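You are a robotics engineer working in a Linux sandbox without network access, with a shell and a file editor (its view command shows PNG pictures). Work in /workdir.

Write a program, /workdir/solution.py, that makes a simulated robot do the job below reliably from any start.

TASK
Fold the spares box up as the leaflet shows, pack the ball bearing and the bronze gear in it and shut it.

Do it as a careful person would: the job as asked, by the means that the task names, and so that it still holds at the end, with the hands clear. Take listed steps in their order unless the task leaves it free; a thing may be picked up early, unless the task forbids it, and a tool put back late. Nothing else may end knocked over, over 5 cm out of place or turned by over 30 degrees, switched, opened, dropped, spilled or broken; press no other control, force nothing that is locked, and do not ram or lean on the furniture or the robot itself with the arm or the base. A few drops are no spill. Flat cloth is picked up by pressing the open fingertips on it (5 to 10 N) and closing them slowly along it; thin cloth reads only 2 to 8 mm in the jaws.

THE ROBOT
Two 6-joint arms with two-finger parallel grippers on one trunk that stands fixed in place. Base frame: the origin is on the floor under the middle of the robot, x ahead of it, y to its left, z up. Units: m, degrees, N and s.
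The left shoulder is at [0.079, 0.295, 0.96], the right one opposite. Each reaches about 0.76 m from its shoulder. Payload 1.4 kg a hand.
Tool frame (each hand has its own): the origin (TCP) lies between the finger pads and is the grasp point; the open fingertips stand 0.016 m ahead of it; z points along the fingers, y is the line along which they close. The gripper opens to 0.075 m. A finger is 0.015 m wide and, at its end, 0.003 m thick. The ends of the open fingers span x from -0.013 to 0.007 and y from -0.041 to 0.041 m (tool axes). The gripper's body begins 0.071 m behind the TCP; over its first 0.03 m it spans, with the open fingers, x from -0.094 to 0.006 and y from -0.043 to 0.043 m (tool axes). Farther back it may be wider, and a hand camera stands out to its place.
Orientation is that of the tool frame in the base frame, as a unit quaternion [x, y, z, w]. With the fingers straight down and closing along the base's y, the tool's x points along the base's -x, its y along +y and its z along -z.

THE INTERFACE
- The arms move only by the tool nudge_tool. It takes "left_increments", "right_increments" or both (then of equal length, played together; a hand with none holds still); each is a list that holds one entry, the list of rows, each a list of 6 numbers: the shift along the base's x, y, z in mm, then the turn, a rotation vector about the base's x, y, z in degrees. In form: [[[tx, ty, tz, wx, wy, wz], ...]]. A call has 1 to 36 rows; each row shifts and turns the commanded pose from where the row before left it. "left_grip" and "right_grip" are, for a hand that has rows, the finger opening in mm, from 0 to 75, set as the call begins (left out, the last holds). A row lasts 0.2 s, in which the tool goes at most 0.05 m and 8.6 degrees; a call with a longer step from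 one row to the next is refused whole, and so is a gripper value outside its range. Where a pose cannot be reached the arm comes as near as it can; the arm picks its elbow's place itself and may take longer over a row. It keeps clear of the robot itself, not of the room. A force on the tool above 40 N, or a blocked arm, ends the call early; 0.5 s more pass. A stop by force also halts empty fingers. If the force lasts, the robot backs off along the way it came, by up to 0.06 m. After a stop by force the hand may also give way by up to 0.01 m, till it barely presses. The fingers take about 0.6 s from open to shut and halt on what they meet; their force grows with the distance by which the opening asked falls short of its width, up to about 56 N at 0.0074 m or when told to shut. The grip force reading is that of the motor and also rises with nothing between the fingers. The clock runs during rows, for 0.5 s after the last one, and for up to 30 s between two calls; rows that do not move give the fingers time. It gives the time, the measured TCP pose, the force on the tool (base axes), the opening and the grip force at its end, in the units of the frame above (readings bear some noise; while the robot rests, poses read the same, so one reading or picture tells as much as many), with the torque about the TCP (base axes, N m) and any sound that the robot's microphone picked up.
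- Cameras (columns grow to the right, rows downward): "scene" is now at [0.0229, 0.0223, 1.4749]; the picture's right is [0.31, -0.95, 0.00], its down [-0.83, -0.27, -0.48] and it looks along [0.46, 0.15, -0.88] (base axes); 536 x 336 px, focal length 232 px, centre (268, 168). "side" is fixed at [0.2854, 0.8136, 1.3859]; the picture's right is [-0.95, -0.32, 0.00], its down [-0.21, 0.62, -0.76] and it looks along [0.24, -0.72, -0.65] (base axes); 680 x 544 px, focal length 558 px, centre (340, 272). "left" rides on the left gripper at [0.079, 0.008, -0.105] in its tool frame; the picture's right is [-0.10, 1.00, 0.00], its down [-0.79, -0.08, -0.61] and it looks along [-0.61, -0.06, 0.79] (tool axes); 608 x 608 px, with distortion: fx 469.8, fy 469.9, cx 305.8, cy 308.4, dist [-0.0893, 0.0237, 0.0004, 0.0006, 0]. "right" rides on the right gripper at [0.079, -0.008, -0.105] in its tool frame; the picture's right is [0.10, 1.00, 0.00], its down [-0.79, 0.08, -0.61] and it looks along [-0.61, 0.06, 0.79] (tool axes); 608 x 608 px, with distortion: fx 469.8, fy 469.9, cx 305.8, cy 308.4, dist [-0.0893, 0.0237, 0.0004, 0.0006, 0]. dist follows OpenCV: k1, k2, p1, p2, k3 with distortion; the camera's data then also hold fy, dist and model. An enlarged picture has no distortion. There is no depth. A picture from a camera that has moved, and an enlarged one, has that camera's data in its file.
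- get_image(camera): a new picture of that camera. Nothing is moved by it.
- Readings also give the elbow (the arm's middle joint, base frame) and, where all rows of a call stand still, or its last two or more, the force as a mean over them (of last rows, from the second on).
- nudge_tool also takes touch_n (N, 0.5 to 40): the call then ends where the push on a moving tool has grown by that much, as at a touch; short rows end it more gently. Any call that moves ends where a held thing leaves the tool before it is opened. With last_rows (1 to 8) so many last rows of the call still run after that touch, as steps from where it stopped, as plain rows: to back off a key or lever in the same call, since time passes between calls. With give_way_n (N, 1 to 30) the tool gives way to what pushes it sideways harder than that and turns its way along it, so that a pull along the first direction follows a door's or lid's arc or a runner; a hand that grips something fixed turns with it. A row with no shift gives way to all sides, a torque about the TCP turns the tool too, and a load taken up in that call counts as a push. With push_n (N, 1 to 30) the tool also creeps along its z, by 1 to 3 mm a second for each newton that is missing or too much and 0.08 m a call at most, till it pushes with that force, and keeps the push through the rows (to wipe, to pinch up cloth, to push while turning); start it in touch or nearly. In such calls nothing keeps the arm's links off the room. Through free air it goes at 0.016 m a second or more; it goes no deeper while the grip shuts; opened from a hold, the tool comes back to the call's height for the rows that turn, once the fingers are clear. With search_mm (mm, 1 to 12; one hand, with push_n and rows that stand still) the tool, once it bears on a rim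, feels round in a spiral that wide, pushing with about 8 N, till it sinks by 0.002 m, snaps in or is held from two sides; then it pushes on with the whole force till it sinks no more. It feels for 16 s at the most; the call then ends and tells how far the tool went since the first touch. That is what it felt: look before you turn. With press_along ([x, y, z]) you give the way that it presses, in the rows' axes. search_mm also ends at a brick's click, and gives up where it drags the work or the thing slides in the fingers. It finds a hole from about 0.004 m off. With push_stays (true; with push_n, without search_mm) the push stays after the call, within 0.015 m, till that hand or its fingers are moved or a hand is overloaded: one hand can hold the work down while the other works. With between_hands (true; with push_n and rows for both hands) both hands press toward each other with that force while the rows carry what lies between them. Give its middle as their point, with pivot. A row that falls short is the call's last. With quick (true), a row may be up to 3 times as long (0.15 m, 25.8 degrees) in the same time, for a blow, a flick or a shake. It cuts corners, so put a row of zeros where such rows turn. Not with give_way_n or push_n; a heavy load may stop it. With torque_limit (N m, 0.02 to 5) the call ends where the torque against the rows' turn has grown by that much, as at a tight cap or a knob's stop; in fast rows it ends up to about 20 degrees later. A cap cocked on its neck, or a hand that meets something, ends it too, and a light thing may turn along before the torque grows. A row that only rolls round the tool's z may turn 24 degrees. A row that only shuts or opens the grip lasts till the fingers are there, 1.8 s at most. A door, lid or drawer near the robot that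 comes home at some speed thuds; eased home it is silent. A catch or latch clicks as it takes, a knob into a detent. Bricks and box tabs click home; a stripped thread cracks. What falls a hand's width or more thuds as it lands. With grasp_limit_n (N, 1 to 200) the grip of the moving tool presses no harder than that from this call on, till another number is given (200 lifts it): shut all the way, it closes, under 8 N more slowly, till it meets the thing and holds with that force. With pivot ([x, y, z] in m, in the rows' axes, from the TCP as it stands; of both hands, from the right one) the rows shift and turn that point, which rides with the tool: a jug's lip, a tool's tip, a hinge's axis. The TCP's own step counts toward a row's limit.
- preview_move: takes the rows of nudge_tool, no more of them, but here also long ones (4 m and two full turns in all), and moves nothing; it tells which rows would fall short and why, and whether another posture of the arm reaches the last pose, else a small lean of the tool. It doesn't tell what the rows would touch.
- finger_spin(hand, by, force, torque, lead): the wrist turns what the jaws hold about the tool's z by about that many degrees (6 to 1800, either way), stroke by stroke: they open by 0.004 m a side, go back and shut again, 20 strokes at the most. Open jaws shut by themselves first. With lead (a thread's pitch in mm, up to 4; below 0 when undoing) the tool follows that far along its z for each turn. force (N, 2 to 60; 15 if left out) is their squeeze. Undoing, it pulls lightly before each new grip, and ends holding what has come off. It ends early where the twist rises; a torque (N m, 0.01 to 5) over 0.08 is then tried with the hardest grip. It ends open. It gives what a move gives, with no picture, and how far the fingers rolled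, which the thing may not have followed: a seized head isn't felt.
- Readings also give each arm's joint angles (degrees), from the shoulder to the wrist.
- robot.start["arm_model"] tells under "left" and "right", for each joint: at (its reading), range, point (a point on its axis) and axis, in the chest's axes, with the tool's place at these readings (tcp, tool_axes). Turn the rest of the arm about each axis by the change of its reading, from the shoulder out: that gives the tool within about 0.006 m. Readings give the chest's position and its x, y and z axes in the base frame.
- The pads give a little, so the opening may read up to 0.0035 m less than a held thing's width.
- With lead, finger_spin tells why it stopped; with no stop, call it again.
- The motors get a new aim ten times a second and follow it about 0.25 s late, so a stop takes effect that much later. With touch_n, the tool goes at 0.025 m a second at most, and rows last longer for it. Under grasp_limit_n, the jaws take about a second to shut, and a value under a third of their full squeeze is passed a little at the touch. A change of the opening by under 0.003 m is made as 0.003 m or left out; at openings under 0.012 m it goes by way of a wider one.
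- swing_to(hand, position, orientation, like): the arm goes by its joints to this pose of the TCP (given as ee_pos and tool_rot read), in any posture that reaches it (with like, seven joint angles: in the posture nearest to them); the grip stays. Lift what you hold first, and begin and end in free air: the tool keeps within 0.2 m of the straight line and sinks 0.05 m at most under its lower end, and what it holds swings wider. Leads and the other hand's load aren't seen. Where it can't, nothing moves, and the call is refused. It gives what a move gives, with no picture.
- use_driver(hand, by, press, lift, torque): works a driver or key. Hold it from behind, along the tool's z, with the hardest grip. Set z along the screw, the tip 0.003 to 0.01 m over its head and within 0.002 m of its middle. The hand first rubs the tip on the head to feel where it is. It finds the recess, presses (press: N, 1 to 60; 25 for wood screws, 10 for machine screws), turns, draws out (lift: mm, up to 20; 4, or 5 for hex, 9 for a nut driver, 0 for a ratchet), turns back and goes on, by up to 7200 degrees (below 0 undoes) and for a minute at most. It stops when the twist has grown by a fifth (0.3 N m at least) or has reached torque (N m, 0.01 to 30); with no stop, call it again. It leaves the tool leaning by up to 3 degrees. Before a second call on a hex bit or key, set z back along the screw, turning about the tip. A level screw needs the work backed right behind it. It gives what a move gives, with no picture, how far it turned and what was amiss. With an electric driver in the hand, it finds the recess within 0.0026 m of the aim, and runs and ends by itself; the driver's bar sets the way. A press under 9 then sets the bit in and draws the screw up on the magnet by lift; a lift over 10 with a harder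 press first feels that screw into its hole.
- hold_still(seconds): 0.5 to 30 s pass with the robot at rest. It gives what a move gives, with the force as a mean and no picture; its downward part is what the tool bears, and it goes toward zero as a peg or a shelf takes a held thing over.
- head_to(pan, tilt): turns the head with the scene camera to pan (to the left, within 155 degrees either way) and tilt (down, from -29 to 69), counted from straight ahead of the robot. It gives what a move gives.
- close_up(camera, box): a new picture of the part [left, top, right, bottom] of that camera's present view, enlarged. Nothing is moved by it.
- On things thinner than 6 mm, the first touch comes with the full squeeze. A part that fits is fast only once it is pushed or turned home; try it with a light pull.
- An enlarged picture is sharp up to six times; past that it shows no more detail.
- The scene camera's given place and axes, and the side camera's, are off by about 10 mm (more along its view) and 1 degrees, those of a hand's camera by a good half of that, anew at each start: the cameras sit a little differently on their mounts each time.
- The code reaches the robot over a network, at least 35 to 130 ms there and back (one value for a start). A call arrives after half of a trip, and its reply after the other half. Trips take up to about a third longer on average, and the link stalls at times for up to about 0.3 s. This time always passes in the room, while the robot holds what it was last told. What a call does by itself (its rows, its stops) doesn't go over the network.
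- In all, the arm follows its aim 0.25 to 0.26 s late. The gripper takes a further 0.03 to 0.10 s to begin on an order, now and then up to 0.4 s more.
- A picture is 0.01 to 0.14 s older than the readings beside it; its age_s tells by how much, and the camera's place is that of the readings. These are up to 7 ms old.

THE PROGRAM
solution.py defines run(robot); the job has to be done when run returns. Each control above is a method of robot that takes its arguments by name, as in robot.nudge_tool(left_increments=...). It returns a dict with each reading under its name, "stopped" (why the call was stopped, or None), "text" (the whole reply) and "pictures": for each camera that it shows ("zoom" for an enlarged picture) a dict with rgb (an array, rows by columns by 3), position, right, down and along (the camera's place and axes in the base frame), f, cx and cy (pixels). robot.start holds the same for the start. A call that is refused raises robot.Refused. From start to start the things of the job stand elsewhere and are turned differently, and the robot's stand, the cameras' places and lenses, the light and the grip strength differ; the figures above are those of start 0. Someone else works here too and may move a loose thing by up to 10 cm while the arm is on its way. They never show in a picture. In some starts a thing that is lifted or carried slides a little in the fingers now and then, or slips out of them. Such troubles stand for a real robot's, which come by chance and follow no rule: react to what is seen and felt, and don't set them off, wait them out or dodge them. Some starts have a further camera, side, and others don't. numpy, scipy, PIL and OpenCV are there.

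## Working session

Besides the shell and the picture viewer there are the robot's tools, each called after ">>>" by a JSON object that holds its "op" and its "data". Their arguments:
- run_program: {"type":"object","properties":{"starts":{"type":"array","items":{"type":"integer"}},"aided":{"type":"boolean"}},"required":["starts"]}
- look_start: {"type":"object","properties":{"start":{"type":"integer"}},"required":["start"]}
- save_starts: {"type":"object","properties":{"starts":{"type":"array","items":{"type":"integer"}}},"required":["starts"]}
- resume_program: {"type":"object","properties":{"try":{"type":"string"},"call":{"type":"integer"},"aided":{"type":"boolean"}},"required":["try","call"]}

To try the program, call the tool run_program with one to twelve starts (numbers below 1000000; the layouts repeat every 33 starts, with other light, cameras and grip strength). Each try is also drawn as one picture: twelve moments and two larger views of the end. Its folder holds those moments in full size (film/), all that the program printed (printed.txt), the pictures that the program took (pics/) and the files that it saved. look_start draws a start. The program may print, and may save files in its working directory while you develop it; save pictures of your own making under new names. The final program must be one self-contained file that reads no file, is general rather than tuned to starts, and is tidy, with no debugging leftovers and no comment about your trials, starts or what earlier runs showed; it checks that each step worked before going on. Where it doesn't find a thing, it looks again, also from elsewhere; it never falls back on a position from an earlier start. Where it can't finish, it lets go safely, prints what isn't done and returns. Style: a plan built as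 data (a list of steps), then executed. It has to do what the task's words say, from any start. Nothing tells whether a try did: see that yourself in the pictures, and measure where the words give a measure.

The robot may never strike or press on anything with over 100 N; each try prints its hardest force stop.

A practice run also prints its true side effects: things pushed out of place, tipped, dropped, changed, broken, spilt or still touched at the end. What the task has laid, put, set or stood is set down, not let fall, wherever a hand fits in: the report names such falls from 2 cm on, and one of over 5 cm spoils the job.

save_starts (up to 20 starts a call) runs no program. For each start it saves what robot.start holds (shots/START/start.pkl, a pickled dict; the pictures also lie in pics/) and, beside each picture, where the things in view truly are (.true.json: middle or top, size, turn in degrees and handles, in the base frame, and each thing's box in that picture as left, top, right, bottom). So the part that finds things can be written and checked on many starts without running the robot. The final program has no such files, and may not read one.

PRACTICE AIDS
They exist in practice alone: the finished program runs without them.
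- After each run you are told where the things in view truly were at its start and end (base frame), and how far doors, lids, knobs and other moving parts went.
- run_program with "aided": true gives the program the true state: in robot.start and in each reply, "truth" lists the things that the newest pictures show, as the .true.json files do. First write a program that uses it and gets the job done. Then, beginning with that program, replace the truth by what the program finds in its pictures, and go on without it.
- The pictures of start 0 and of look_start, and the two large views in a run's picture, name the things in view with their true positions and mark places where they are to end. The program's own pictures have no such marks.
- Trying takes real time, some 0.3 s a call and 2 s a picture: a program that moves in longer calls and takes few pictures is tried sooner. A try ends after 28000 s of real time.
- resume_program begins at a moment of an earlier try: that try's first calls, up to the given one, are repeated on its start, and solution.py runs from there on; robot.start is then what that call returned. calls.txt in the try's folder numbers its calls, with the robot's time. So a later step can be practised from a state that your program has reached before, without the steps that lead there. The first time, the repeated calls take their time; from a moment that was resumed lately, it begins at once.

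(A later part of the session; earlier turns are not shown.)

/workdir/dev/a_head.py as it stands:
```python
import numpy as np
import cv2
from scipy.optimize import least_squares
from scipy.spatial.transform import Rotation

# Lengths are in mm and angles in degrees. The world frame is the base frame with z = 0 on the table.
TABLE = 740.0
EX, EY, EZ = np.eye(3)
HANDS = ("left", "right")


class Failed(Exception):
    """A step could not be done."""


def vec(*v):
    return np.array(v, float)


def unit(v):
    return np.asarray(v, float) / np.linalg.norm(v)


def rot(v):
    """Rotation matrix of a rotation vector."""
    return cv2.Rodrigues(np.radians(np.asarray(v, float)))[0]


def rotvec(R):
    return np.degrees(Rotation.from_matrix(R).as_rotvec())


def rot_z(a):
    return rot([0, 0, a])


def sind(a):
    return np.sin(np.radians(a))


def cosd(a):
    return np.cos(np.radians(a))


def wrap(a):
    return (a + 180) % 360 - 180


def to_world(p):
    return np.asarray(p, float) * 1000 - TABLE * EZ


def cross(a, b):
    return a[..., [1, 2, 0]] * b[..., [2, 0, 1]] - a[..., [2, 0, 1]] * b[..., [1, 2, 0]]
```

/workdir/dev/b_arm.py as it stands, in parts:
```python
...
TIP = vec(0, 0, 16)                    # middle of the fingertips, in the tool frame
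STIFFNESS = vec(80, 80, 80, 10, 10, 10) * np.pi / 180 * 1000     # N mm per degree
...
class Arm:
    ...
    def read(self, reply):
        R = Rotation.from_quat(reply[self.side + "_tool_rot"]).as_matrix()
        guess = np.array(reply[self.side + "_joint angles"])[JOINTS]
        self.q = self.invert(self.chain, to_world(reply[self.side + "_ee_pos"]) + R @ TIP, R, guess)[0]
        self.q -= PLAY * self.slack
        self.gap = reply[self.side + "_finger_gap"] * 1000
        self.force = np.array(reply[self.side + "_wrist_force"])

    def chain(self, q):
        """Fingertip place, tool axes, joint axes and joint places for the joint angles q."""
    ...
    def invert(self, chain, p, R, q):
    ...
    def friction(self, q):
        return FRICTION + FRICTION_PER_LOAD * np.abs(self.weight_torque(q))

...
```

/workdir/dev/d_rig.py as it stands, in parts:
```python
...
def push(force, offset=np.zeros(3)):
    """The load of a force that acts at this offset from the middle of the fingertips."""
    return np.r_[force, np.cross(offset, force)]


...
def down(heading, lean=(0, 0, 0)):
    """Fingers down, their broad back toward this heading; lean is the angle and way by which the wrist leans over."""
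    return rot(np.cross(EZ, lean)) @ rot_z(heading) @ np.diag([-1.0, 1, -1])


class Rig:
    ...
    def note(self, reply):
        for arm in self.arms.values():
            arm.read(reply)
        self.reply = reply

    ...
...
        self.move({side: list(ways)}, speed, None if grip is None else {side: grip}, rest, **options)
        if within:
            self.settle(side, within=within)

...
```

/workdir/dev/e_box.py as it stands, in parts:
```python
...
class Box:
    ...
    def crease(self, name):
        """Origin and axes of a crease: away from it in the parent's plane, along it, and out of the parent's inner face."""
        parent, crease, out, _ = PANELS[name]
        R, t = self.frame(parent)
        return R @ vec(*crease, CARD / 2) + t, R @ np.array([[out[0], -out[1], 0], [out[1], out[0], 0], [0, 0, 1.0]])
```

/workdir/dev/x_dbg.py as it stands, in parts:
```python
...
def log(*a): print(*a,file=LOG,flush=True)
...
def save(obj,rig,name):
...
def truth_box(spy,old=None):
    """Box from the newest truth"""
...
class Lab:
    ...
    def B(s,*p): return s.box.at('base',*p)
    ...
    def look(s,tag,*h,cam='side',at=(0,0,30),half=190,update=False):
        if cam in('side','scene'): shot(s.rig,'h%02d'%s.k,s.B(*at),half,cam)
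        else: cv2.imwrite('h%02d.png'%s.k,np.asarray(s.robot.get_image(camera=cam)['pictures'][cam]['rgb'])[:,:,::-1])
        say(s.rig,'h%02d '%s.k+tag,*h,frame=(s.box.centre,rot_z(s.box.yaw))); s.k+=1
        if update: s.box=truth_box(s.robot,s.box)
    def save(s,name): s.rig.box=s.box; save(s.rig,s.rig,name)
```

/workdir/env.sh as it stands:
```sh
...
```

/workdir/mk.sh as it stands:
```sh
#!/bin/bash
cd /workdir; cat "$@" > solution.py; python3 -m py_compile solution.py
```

```bash
cd /workdir; python3 - <<'E'
s=open('dev/x_dbg.py').read()
s+='''    def resync(s,n):
        """use an older pickle at a later call: put the commands at known places"""
        s.robot.n=n; r=s.robot.hold_still(seconds=0.5); s.rig.note(r)
        for h,a in s.rig.arms.items():
            p=np.array(r[h+'_ee_pos'])+[0,0,0.005]; r2=s.robot.swing_to(hand=h,position=p.tolist(),orientation=list(r[h+'_tool_rot'])); s.rig.note(r2)
            R=Rotation.from_quat(r[h+'_tool_rot']).as_matrix()
            a.command=a.invert(a.chain,to_world(p)+R@TIP,R,a.q)[0]; a.wanted=a.q.copy(); a.offset=a.command-a.q; a.goal=None
        s.robot.get_image(camera='side'); s.box=truth_box(s.robot,s.box)
def tipforce(arm):
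    """force at the tips from joint deflection, assuming a point contact"""
    p,R,axes,points=arm.chain(arm.q); J=cross(axes,p-points); w=1/(STIFFNESS*arm.friction(arm.q))
    return np.linalg.lstsq(J*w[:,None],(arm.command-arm.q-arm.sag)*STIFFNESS*w,rcond=None)[0]
'''
open('dev/x_dbg.py','w').write(s)
E
cat > dev/f8.py <<'E'
def run(robot):
    L=Lab(robot,'017_start6/drag'); L.resync(149); rig=L.rig; robot=L.robot; h='left'; arm=rig.arms[h]
    wall,sgn,lean='left side',90,14
    # bring the blank nearer: drag with closed fingers, logging friction
    R=down(-30,vec(-10,5,0)); P=L.B(0,45,4)
    rig.go(h,(P+90*EZ,R),(P+5*EZ,R),grip=0,within=2,grasp_limit_n=200); rig.go(h,(P,R),(P,R,push(-15*EZ)),speed=12); log('pressed',tipforce(arm))
    for i in range(1,6): rig.go(h,(P-20*i*EX,R,push(-15*EZ)),speed=30); log('drag',arm.pose()[0]-arm.goal[0],tipforce(arm))
    p=arm.pose()[0]; rig.go(h,(p,R),(p+90*EZ,R)); L.look('dragged',h,update=True); L.save('a')
    o,C=L.box.crease(wall)
    def pose(roll,gap,ax=-24,f=19,z=3.,fx=0):
        R=C@rot([0,-roll,0])@down(sgn,vec(0,-lean*np.sign(sgn),0)); y=R[:,1]*np.sign(R[:,1]@C[:,0])
        return o+C@vec(ax,-20*np.sign(sgn),z)+y*gap/2,R,push(-f*EZ-fx*C[:,0],-y*gap/2)
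    def st(tag=''):
        p,R=arm.pose(); y=R[:,1]*np.sign(R[:,1]@C[:,0]); a,b=[C.T@(p+s*y*arm.gap/2-o)+[0,0,1.5] for s in(-1,1)]
        robot.get_image(camera=h); th=robot.T['spares box '+wall]['now']
        log(robot.n,tag,'A%.1f,%.1f B%.1f,%.1f F%.0f,%.0f G%.0f th%.0f'%(a[0],a[2],b[0],b[2],-(C.T@arm.force)[0],arm.force[2],rig.reply[h+'_grip_force'],th),C.T@tipforce(arm))
        return th
    def widen(roll,g):
        while arm.gap<g-3:
            s=min(arm.gap+10,g); rig.go(h,pose(roll,s),grip=s)
    rig.go(h,pose(0,55,f=0,z=60),pose(0,55,f=0,z=8),grip=55,within=1.5); rig.go(h,pose(0,55,f=0),pose(0,55),speed=12); st('land')
    rig.go(h,pose(28,55),speed=30); st('rolled')
    for g in (48,42,36,30,26,22): rig.go(h,pose(28,g),grip=g,rest=1); st(g)
    for g in (26,30,36,42,48,55): rig.go(h,pose(28,g),grip=g,rest=1); st(g)
    for t in (5,30):
        for g in (45,35,24): rig.go(h,pose(28,g),grip=g)
        st('shut'); robot.hold_still(seconds=t); st('held'); widen(28,60); st('open after %d'%t)
    robot.hold_still(seconds=30); st('later')
E
. env.sh; ./mk.sh $LIB dev/f8.py
```

```text
(no output)
```

>>> {"op": "resume_program", "data": {"try": "021_start6", "call": 149, "aided": true}}

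```text
start 6: the program crashed; ended at 245 s after 25 calls; force stops 1, the hardest at 40 N; side effects: spares box is still touched; spares box left side is still touched; picture: runs/027_start6/film.png
truly, at the start (base frame, m): spares box middle [0.448, 0.044, 0.741], turned -16.0 degrees; ball bearing middle [0.58, -0.178, 0.749], turned -97.0 degrees; spares box inside top [0.449, 0.046, 0.743], turned -16.0 degrees; bronze gear middle [0.361, -0.182, 0.748], turned 30.0 degrees; spares box left side middle [0.353, 0.072, 0.741], turned to 0.0 degrees (shut 90.0, open 0.0); spares box left back ear middle [0.382, 0.167, 0.741], turned to 0.0 degrees (shut 90.0, open 0.0); spares box inner wall middle [0.406, -0.101, 0.741], turned to 0.0 degrees (shut 90.0, open 0.0); spares box left front ear middle [0.325, -0.026, 0.741], turned to -0.0 degrees (shut 90.0, open 0.0); spares box wall top middle [0.413, -0.076, 0.741], turned to -0.0 degrees (shut 90.0, open 0.0); spares box front wall middle [0.42, -0.051, 0.741], turned to -0.0 degrees (shut 90.0, open 0.0); spares box back wall middle [0.477, 0.139, 0.741], turned to -0.0 degrees (shut 90.0, open 0.0); spares box left lid wing middle [0.419, 0.257, 0.741], turned to 0.0 degrees (shut 90.0, open 0.0); spares box right front ear middle [0.515, -0.082, 0.741], turned to -0.0 degrees (shut 90.0, open 0.0); spares box lid middle [0.503, 0.229, 0.741], turned to 0.0 degrees (shut 90.0, open 0.0); spares box right side middle [0.544, 0.016, 0.741], turned to 0.0 degrees (shut 90.0, open 0.0); spares box right back ear middle [0.571, 0.111, 0.741], turned to 0.0 degrees (shut 90.0, open 0.0)
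truly, at the end (base frame, m): spares box middle [0.426, 0.105, 0.741], turned -14.0 degrees; ball bearing middle [0.58, -0.178, 0.749], turned -97.0 degrees; spares box inside top [0.427, 0.107, 0.743], turned -14.0 degrees; bronze gear middle [0.361, -0.182, 0.748], turned 30.0 degrees; spares box left side middle [0.347, 0.125, 0.763], turned to 75.6 degrees (shut 90.0, open 0.0); spares box left back ear middle [0.371, 0.221, 0.763], turned to 0.1 degrees (shut 90.0, open 0.0); spares box back wall middle [0.45, 0.202, 0.742], turned to 0.1 degrees (shut 90.0, open 0.0); spares box left front ear middle [0.322, 0.027, 0.763], turned to -0.0 degrees (shut 90.0, open 0.0); spares box front wall middle [0.402, 0.009, 0.742], turned to 0.6 degrees (shut 90.0, open 0.0); spares box wall top middle [0.396, -0.016, 0.742], turned to -0.0 degrees (shut 90.0, open 0.0); spares box left lid wing middle [0.388, 0.317, 0.742], turned to 0.1 degrees (shut 90.0, open 0.0); spares box right side middle [0.522, 0.081, 0.742], turned to 0.3 degrees (shut 90.0, open 0.0); spares box lid middle [0.473, 0.293, 0.742], turned to -0.1 degrees (shut 90.0, open 0.0); spares box right back ear middle [0.546, 0.177, 0.742], turned to 0.2 degrees (shut 90.0, open 0.0); spares box inner wall middle [0.389, -0.041, 0.742], turned to -0.0 degrees (shut 90.0, open 0.0); spares box right front ear middle [0.497, -0.018, 0.742], turned to 0.4 degrees (shut 90.0, open 0.0)
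truly, parts that move: spares box left side turns from 90 (shut) to 0 (open) degrees: 0 at the start, 0 to 117.6 on the way, 75.6 at the end; spares box left back ear turns from 90 (shut) to 0 (open) degrees: 0 at the start, 0 to 0.2 on the way, 0.1 at the end; spares box inner wall turns from 90 (shut) to 0 (open) degrees: 0 at the start, 0 to 0 on the way, -0 at the end; spares box left front ear turns from 90 (shut) to 0 (open) degrees: -0 at the start, -0 to -0 on the way, -0 at the end; spares box wall top turns from 90 (shut) to 0 (open) degrees: -0 at the start, -0 to -0 on the way, -0 at the end; spares box front wall turns from 90 (shut) to 0 (open) degrees: -0 at the start, -0 to 0.6 on the way, 0.6 at the end; spares box back wall turns from 90 (shut) to 0 (open) degrees: -0 at the start, -0 to 0.2 on the way, 0.1 at the end; spares box left lid wing turns from 90 (shut) to 0 (open) degrees: 0 at the start, 0 to 0.1 on the way, 0.1 at the end
Traceback (most recent call last):
  File "solution.py", line 685, in run
    for g in (48,42,36,30,26,22): rig.go(h,pose(28,g),grip=g,rest=1); st(g)
                                  ~~~~~~^^^^^^^^^^^^^^^^^^^^^^^^^^^^
  File "solution.py", line 456, in go
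    self.move({side: list(ways)}, speed, None if grip is None else {side: grip}, rest, **options)
    ~~~~~~~~~^^^^^^^^^^^^^^^^^^^^^^^^^^^^^^^^^^^^^^^^^^^^^^^^^^^^^^^^^^^^^^^^^^^^^^^^^^^^^^^^^^^^
  File "solution.py", line 435, in move
    self.send(commands, grips, **options)
    ~~~~~~~~~^^^^^^^^^^^^^^^^^^^^^^^^^^^^
  File "solution.py", line 401, in send
    raise Failed("a move was stopped: " + str(reply["stopped"]))
<run_path>.Failed: a move was stopped: stopped in row 2 (left hand): the force on the tool passed its limit at 40 N (the readings are from after the stop); the commanded pose is now the measured one
```

```bash
cd /workdir; ./L
```

```text
/workdir/runs/027_start6
pressed [  0.8   0.5 -20.4]
drag [16.7 -1.2  0.1] [ -1.7  -0.1 -10.7]
drag [29.8 -2.   0.6] [-3.5 -0.3 -8.5]
drag [29.7 -2.3  0.7] [-3.5 -0.3 -8.3]
drag [30.6 -3.1  1.2] [ -2.9  -0.4 -10.1]
drag [28.4 -3.8  1.3] [-3.4 -0.2 -8.2]
162 229.1 h00 dragged L p[-67.5  26.7  93.1] e[ 1.3  1.7 -2.2] F[ 0.4  0.6 -1.3] g0.0 box [422, 106, 1] -14.0 LS 66
== saved a at call 162
169 land A-16.9,3.8 B38.2,4.9 F-1,25 G0 th66 [  1.4   0.9 -24.9]
171 rolled A-23.8,4.4 B24.0,30.1 F-1,21 G0 th68 [  1.6   0.4 -17.4]
173 48 A-21.1,4.4 B20.8,27.6 F-1,20 G0 th72 [  1.3  -0.3 -17.9]
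   ## STOPPED stopped in row 2 (left hand): the force on the tool passed its limit at 40 N (the readings are from after the stop); the commanded pose is now the measured one
```

```bash
cd /workdir; ls; ls dev; cat env.sh mk.sh; wc -l dev/*.py
```

```text
L
M
__pycache__
an1.py
an10.py
an11.py
an12.py
an13.py
an14.py
an15.py
an16.py
an17.py
an18.py
an2.py
an3.py
an4.py
an5.py
an6.py
an7.py
an8.py
an9.py
calib.pkl
dev
env.sh
mk.sh
mont.py
pics
plot.py
runs
shots
solution.py
start0
top.py
a_head.py
b_arm.py
base.py
c_view.py
d_rig.py
e1.py
e2.py
e3.py
e4.py
e5.py
e6.py
e7.py
e_box.py
f1.py
f2.py
f3.py
f4.py
f5.py
f6.py
f7.py
f8.py
vis0.py
x_dbg.py
LIB="dev/a_head.py dev/b_arm.py dev/c_view.py dev/d_rig.py dev/e_box.py dev/x_dbg.py"
#!/bin/bash
cd /workdir; cat "$@" > solution.py; python3 -m py_compile solution.py
   56 dev/a_head.py
  167 dev/b_arm.py
   71 dev/base.py
  126 dev/c_view.py
  141 dev/d_rig.py
   17 dev/e1.py
   11 dev/e2.py
   16 dev/e3.py
   19 dev/e4.py
   12 dev/e5.py
   15 dev/e6.py
   22 dev/e7.py
   60 dev/e_box.py
   16 dev/f1.py
   17 dev/f2.py
   27 dev/f3.py
   20 dev/f4.py
   24 dev/f5.py
   40 dev/f6.py
   14 dev/f7.py
   28 dev/f8.py
   57 dev/vis0.py
  112 dev/x_dbg.py
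 1088 total
```

```bash
cd /workdir; cat dev/a_head.py dev/b_arm.py dev/d_rig.py
```

```text
import numpy as np
import cv2
from scipy.optimize import least_squares
from scipy.spatial.transform import Rotation

# Lengths are in mm and angles in degrees. The world frame is the base frame with z = 0 on the table.
TABLE = 740.0
EX, EY, EZ = np.eye(3)
HANDS = ("left", "right")


class Failed(Exception):
    """A step could not be done."""


def vec(*v):
    return np.array(v, float)


def unit(v):
    return np.asarray(v, float) / np.linalg.norm(v)


def rot(v):
    """Rotation matrix of a rotation vector."""
    return cv2.Rodrigues(np.radians(np.asarray(v, float)))[0]


def rotvec(R):
    return np.degrees(Rotation.from_matrix(R).as_rotvec())


def rot_z(a):
    return rot([0, 0, a])


def sind(a):
    return np.sin(np.radians(a))


def cosd(a):
    return np.cos(np.radians(a))


def wrap(a):
    return (a + 180) % 360 - 180


def to_world(p):
    return np.asarray(p, float) * 1000 - TABLE * EZ


def cross(a, b):
    return a[..., [1, 2, 0]] * b[..., [2, 0, 1]] - a[..., [2, 0, 1]] * b[..., [1, 2, 0]]


# ---------------------------------------------------------------- arms

JOINTS = [0, 1, 3, 4, 5, 6]
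TIP = vec(0, 0, 16)                    # middle of the fingertips, in the tool frame
STIFFNESS = vec(80, 80, 80, 10, 10, 10) * np.pi / 180 * 1000     # N mm per degree
SAG = vec(0, -0.15, -0.2, -0.05, -0.05, -0.08)                    # middle of the band in which friction holds a joint
FRICTION = vec(0.58, 0.48, 0.45, 0.8, 0.93, 0.8)                  # half its width, which grows with the joint's load
FRICTION_PER_LOAD = vec(0, 0.115, 0.1, 0, 0, 0)
PLAY = vec(0.16, 0.04, 0, 0.05, 0.1, 0.12)                        # how far a link trails its motor
# Error model: joint offsets, joint flex under weight, shift and tilt of the shoulder, shift and tilt of the camera.
ERROR_MEAN = np.r_[[0] * 6, 0, 0, 0.1, 0.6, 1.0, 0.5, 0, 0, 0, 0, -1.2, 0, [0] * 6]
ERROR_SIGMA = np.r_[1, 1, 1, 1.5, 2, 2, 0.01, 0.1, 0.2, 0.4, 0.4, 0.5, 12, 12, 6, 0.4, 0.4, 1.5, 5, 5, 5, 0.7, 0.7, 0.7]


class Arm:
    """Kinematics of one arm, the errors of its readings, and the state of its command."""

    def __init__(self, start, side):
        model = start["arm_model"][side]
        chest = to_world(start["chest position"])
        self.side = side
        self.q0 = np.array(model["at"])[JOINTS]
        self.limits = np.array(model["range"])[JOINTS]
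        self.points = np.array(model["point"])[JOINTS] * 1000 + chest
        self.axes = np.array([unit(a) for a in np.array(model["axis"])[JOINTS]])
        self.R0 = Rotation.from_matrix(np.array(model["tool_axes"]).T).as_matrix()
        self.tip0 = np.array(model["tcp"]) * 1000 + chest + self.R0 @ TIP
        view = View(start["pictures"][side])
        self.camera = self.R0.T @ (view.p - to_world(start[side + "_ee_pos"])) - TIP, self.R0.T @ view.R
        self.error = ERROR_MEAN.copy()
        self.sightings = []
        self.tips_seen = None
        self.sag = SAG.copy()
        self.slack = np.zeros(6)
        self.q = self.q0.copy()
        self.read(start)
        self.command = self.q.copy()
        self.wanted = self.q.copy()
        self.offset = np.zeros(6)
        self.goal = None

    def read(self, reply):
        R = Rotation.from_quat(reply[self.side + "_tool_rot"]).as_matrix()
        guess = np.array(reply[self.side + "_joint angles"])[JOINTS]
        self.q = self.invert(self.chain, to_world(reply[self.side + "_ee_pos"]) + R @ TIP, R, guess)[0]
        self.q -= PLAY * self.slack
        self.gap = reply[self.side + "_finger_gap"] * 1000
        self.force = np.array(reply[self.side + "_wrist_force"])

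    def chain(self, q):
        """Fingertip place, tool axes, joint axes and joint places for the joint angles q."""
        R, t = np.eye(3), np.zeros(3)
        axes, points = np.empty((6, 3)), np.empty((6, 3))
        for i in range(6):
            axes[i], points[i] = R @ self.axes[i], R @ self.points[i] + t
            R = R @ rot(self.axes[i] * (q[i] - self.q0[i]))
            t = points[i] - R @ self.points[i]
        return R @ self.tip0 + t, R @ self.R0, axes, points

    def weight_torque(self, q):
        p, R, axes, points = self.chain(q)
        masses = vec(0, 1.3, 1.0, 0.45, 0.4, 0.7)
        centres = (points + np.vstack([points[1:], p])) / 2
        centres[4:] = points[5], p + R @ [-35, 0, -100]
        moment = np.cumsum((masses[:, None] * centres)[::-1], 0)[::-1] - np.cumsum(masses[::-1])[::-1, None] * points
        return (cross(moment, -0.00981 * EZ) * axes).sum(1)

    def true_chain(self, q, error=None, torque=None):
        """As chain, but where the arm truly is when it reads q."""
        e = self.error if error is None else error
        torque = self.weight_torque(q) if torque is None else torque
        p, R, axes, points = self.chain(q + e[:6] + e[6:12] * torque)
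        tilt, foot = rot(e[15:18]), self.points[0]
        return (tilt @ (p - foot) + foot + e[12:15], tilt @ R, axes @ tilt.T,
                (points - foot) @ tilt.T + foot + e[12:15])

    def pose(self):
        return self.true_chain(self.q)[:2]

    def invert(self, chain, p, R, q):
        q = np.array(q, float)
        for _ in range(40):
            pq, Rq, axes, points = chain(q)
            miss = np.r_[p - pq, 200 * np.radians(rotvec(R @ Rq.T))]
            if np.linalg.norm(miss) < 0.03:
                break
            J = np.vstack([cross(axes, pq - points).T, 200 * axes.T])
            step = np.degrees(np.linalg.solve(J.T @ J + 20 * np.eye(6), J.T @ miss))
            q = np.clip(q + step * min(1, 25 / np.abs(step).max()), *self.limits.T)
        return q, np.linalg.norm(miss)

    def solve(self, p, R, q=None):
        """Joint readings at which the hand truly has this pose, and the margin to the joints' limits."""
        q, miss = self.invert(self.true_chain, p, R, self.q if q is None else q)
        margin = min(np.min(np.minimum(q - self.limits[:, 0], self.limits[:, 1] - q)), q[2] - 22)
        return q, margin if miss < 0.5 else -miss

    def mount(self, error=None):
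        e = self.error if error is None else error
        return self.camera[0] + e[18:21], rot(e[21:24]) @ self.camera[1]

    def camera_pose(self, q, error=None, torque=None):
        p, R = self.true_chain(q, error, torque)[:2]
        offset, turn = self.mount(error)
        return p + R @ offset, R @ turn

    def joints_of(self, view):
        """The joint readings that belong to a picture of this arm's camera."""
        R = view.R @ self.camera[1].T
        return self.invert(self.chain, view.p - R @ self.camera[0], R, self.q)[0] - PLAY * self.slack

    def calibrate(self):
        """Fit the error model to the camera poses and fingertips seen so far."""
        torques = [self.weight_torque(q) for q, *_ in self.sightings]
        lever = self.camera[1].T @ -self.camera[0]

        def misses(e):
            out = [(e - ERROR_MEAN) / ERROR_SIGMA]
            for (q, p, R, weight), torque in zip(self.sightings, torques):
                pc, Rc = self.camera_pose(q, e, torque)
                out.append(weight @ np.r_[R.T @ (pc + Rc @ lever - p) - lever, rotvec(R.T @ Rc)])
            if self.tips_seen is not None:
                view, corners, pixels = self.tips_seen
                offset, turn = self.mount(e)
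                out.append((view.pixels((corners - offset) @ turn) - pixels).ravel() / 0.6)
            return np.concatenate(out)

        self.error = least_squares(misses, self.error, x_scale=ERROR_SIGMA, loss="soft_l1", f_scale=2.5, max_nfev=8).x

    def friction(self, q):
        return FRICTION + FRICTION_PER_LOAD * np.abs(self.weight_torque(q))

    def aim(self, q, load):
        """The command that brings the joints on to q through their friction and exerts a load (force, torque)."""
        step = q - self.wanted
        share = 1 - np.exp(-np.abs(step) / 0.08)
        self.offset += (self.sag + np.sign(step) * self.friction(q) - self.offset) * share
        self.slack += (np.sign(step) - self.slack) * share
        self.wanted = q
        p, _, axes, points = self.chain(q)
        return q + self.offset + (cross(axes, p - points) @ load[:3] + axes @ load[3:]) / STIFFNESS

    def learn_sag(self):
        """After a free move: learn from how far the moving joints stayed behind their command."""
        self.offset = self.command - self.q
        surprise = self.offset - self.sag - np.sign(self.slack) * self.friction(self.q)
        self.sag += 0.12 * np.clip(surprise, -0.5, 0.5) * (np.abs(self.slack) > 0.95)
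        self.wanted = self.q.copy()

    def correct(self, q):
        """The command that takes up the last small way to q."""
        p, _, axes, points = self.chain(q)
        step = q - self.q
        way = np.sign(step) * (np.linalg.norm(cross(axes, p - points), axis=1) * np.radians(np.abs(step)) > 0.35)
        edge = self.sag + way * (self.friction(q) - 0.08)
        self.offset = self.command - self.q
        self.offset = np.where((edge - self.offset) * way > 0, edge, self.offset)
        self.slack = np.where(way != 0, way, self.slack)
        self.wanted = q
        return self.q + step * np.abs(way) + self.offset

    def row_to(self, command):
        (p0, R0), (p1, R1) = self.chain(self.command)[:2], self.chain(command)[:2]
        self.command = command
        return np.r_[p1 - R1 @ TIP - p0 + R0 @ TIP, rotvec(R1 @ R0.T)]


# ---------------------------------------------------------------- motion

NO_LOAD = np.zeros(6)
EASE = vec(0.35, 0.1, 0.02, 0)         # what is left of a move's last step after each of its closing rows


def push(force, offset=np.zeros(3)):
    """The load of a force that acts at this offset from the middle of the fingertips."""
    return np.r_[force, np.cross(offset, force)]


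def hand_axes(fingers, x):
    """Tool axes with the fingers along one direction and the camera's side toward another."""
    z = unit(fingers)
    x = unit(x - z * (z @ x))
    return np.c_[x, np.cross(z, x), z]


def down(heading, lean=(0, 0, 0)):
    """Fingers down, their broad back toward this heading; lean is the angle and way by which the wrist leans over."""
    return rot(np.cross(EZ, lean)) @ rot_z(heading) @ np.diag([-1.0, 1, -1])


class Rig:
    """Moves the hands along true poses, and takes pictures."""

    def __init__(self, robot):
        self.robot = robot
        self.arms = {side: Arm(robot.start, side) for side in HANDS}
        self.scene = View(robot.start["pictures"]["scene"])
        self.heard = []

    def send(self, commands, grips=None, **options):
        """Play joint commands, given for each hand as lists of equal length."""
        rows = {side: [] for side in commands}
        for step in zip(*commands.values()):
            starts = [self.arms[side].command for side in commands]
            whole = np.array([self.arms[side].row_to(q) for side, q in zip(commands, step)])
            parts = int(max(np.linalg.norm(whole[:, :3], axis=1).max() / 45, np.linalg.norm(whole[:, 3:], axis=1).max() / 8)) + 1
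            for side, q0, q1 in zip(commands, starts, step):
                self.arms[side].command = q0
                rows[side] += [self.arms[side].row_to(q0 + (q1 - q0) * (i + 1) / parts).tolist() for i in range(parts)]
        for first in range(0, len(rows[side]), 36):
            call = {side + "_increments": [part[first:first + 36]] for side, part in rows.items()}
            call.update({side + "_grip": float(gap) for side, gap in (grips or {}).items()})
            reply = self.robot.nudge_tool(**call, **options)
            self.note(reply)
            if reply["stopped"]:
                for side in commands:
                    arm = self.arms[side]
                    arm.command, arm.wanted, arm.offset, arm.goal = arm.q.copy(), arm.q.copy(), np.zeros(6), None
                raise Failed("a move was stopped: " + str(reply["stopped"]))

    def note(self, reply):
        for arm in self.arms.values():
            arm.read(reply)
        self.reply = reply

    def move(self, paths, speed=150, grips=None, rest=0, **options):
        """Lead hands through waypoints (place, axes[, force]) together, at this speed in mm/s."""
        commands = {side: [] for side in paths}
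        now = {side: self.arms[side].goal or (*self.arms[side].pose(), NO_LOAD) for side in paths}
        steps = {side: [] for side in paths}
        legs = list(zip(*paths.values()))
        for ways in legs:
            last = ways is legs[-1]
            ways = {side: (*way, NO_LOAD)[:3] for side, way in zip(paths, ways)}
            turns = {side: rotvec(ways[side][1] @ now[side][1].T) for side in paths}
            count = 1 + int(max(max(np.linalg.norm(ways[side][0] - now[side][0]) / (0.2 * speed),
                                    np.linalg.norm(turns[side]) / 7,
                                    np.linalg.norm((ways[side][2] - now[side][2])[:3]) / 4) for side in paths))
            for side in paths:
                (p0, R0, f0), (p1, _, f1) = now[side], ways[side]
                for t in np.r_[np.arange(1, count), count - (EASE if last else EASE[-1:])] / count:
                    guess = steps[side][-1][0] if steps[side] else self.arms[side].wanted
                    q, margin = self.arms[side].solve(p0 + t * (p1 - p0), rot(t * turns[side]) @ R0, guess)
                    if margin < 2:
                        raise Failed(f"the {side} hand cannot reach {np.round(p1)} {np.round(q)}")
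                    steps[side].append((q, f0 + t * (f1 - f0)))
            now = ways
        for side in paths:
            arm = self.arms[side]
            commands[side] = [arm.aim(q, force) for q, force in steps[side]]
            commands[side] += commands[side][-1:] * rest
            arm.goal = now[side]
        self.send(commands, grips, **options)

    def settle(self, *sides, within=1.2):
        """Correct hands that are in free air till they read at their goals."""
        for side in sides:
            self.arms[side].learn_sag()
        for _ in range(6):
            commands = {}
            for side in sides:
                arm = self.arms[side]
                if np.linalg.norm(arm.pose()[0] - arm.goal[0]) > within:
                    q0, q1 = arm.command, arm.correct(arm.solve(*arm.goal[:2])[0])
                    commands[side] = [q0 + (q1 - q0) * t for t in (0.75, 0.93, 1)]
            if not commands:
                break
            self.send(commands)
        for side in sides:
            arm = self.arms[side]
            arm.wanted, arm.offset = arm.q.copy(), arm.command - arm.q

    def go(self, side, *ways, speed=150, grip=None, within=None, rest=0, **options):
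        self.move({side: list(ways)}, speed, None if grip is None else {side: grip}, rest, **options)
        if within:
            self.settle(side, within=within)

    def grip(self, side, gap, rows=3, **options):
        self.send({side: [self.arms[side].command] * rows}, {side: gap}, **options)

    def hand_view(self, side):
        """A picture of a hand's camera, placed where the camera truly is."""
        arm = self.arms[side]
        view = View(self.robot.get_image(camera=side)["pictures"][side])
        view.q = arm.joints_of(view)
        view.p, view.R = arm.camera_pose(view.q)
        return view

    def sight(self, side, view, points, ways):
        """Learn the arm's errors from a picture of a known outline."""
        arm = self.arms[side]
        spread = locate_camera(view, points, ways, arm.camera[1].T @ -arm.camera[0])
        if spread is None:
            return False
        spread = 4 * spread + np.diag([0.7 ** 2] * 3 + [0.2 ** 2] * 3)
        arm.sightings.append((view.q, view.p, view.R, np.linalg.cholesky(np.linalg.inv(spread)).T))
        return True

    def sight_fingertips(self, side, views):
        arm = self.arms[side]
        corners = np.array([[6, way * (arm.gap / 2 + 1.4), 0] for way in (-1, 1)])
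        offset, turn = arm.mount()
        pixels = find_fingertips(views, views[0].pixels((corners - offset) @ turn))
        if pixels is not None:
            arm.tips_seen = views[0], corners, pixels
        return pixels is not None
```

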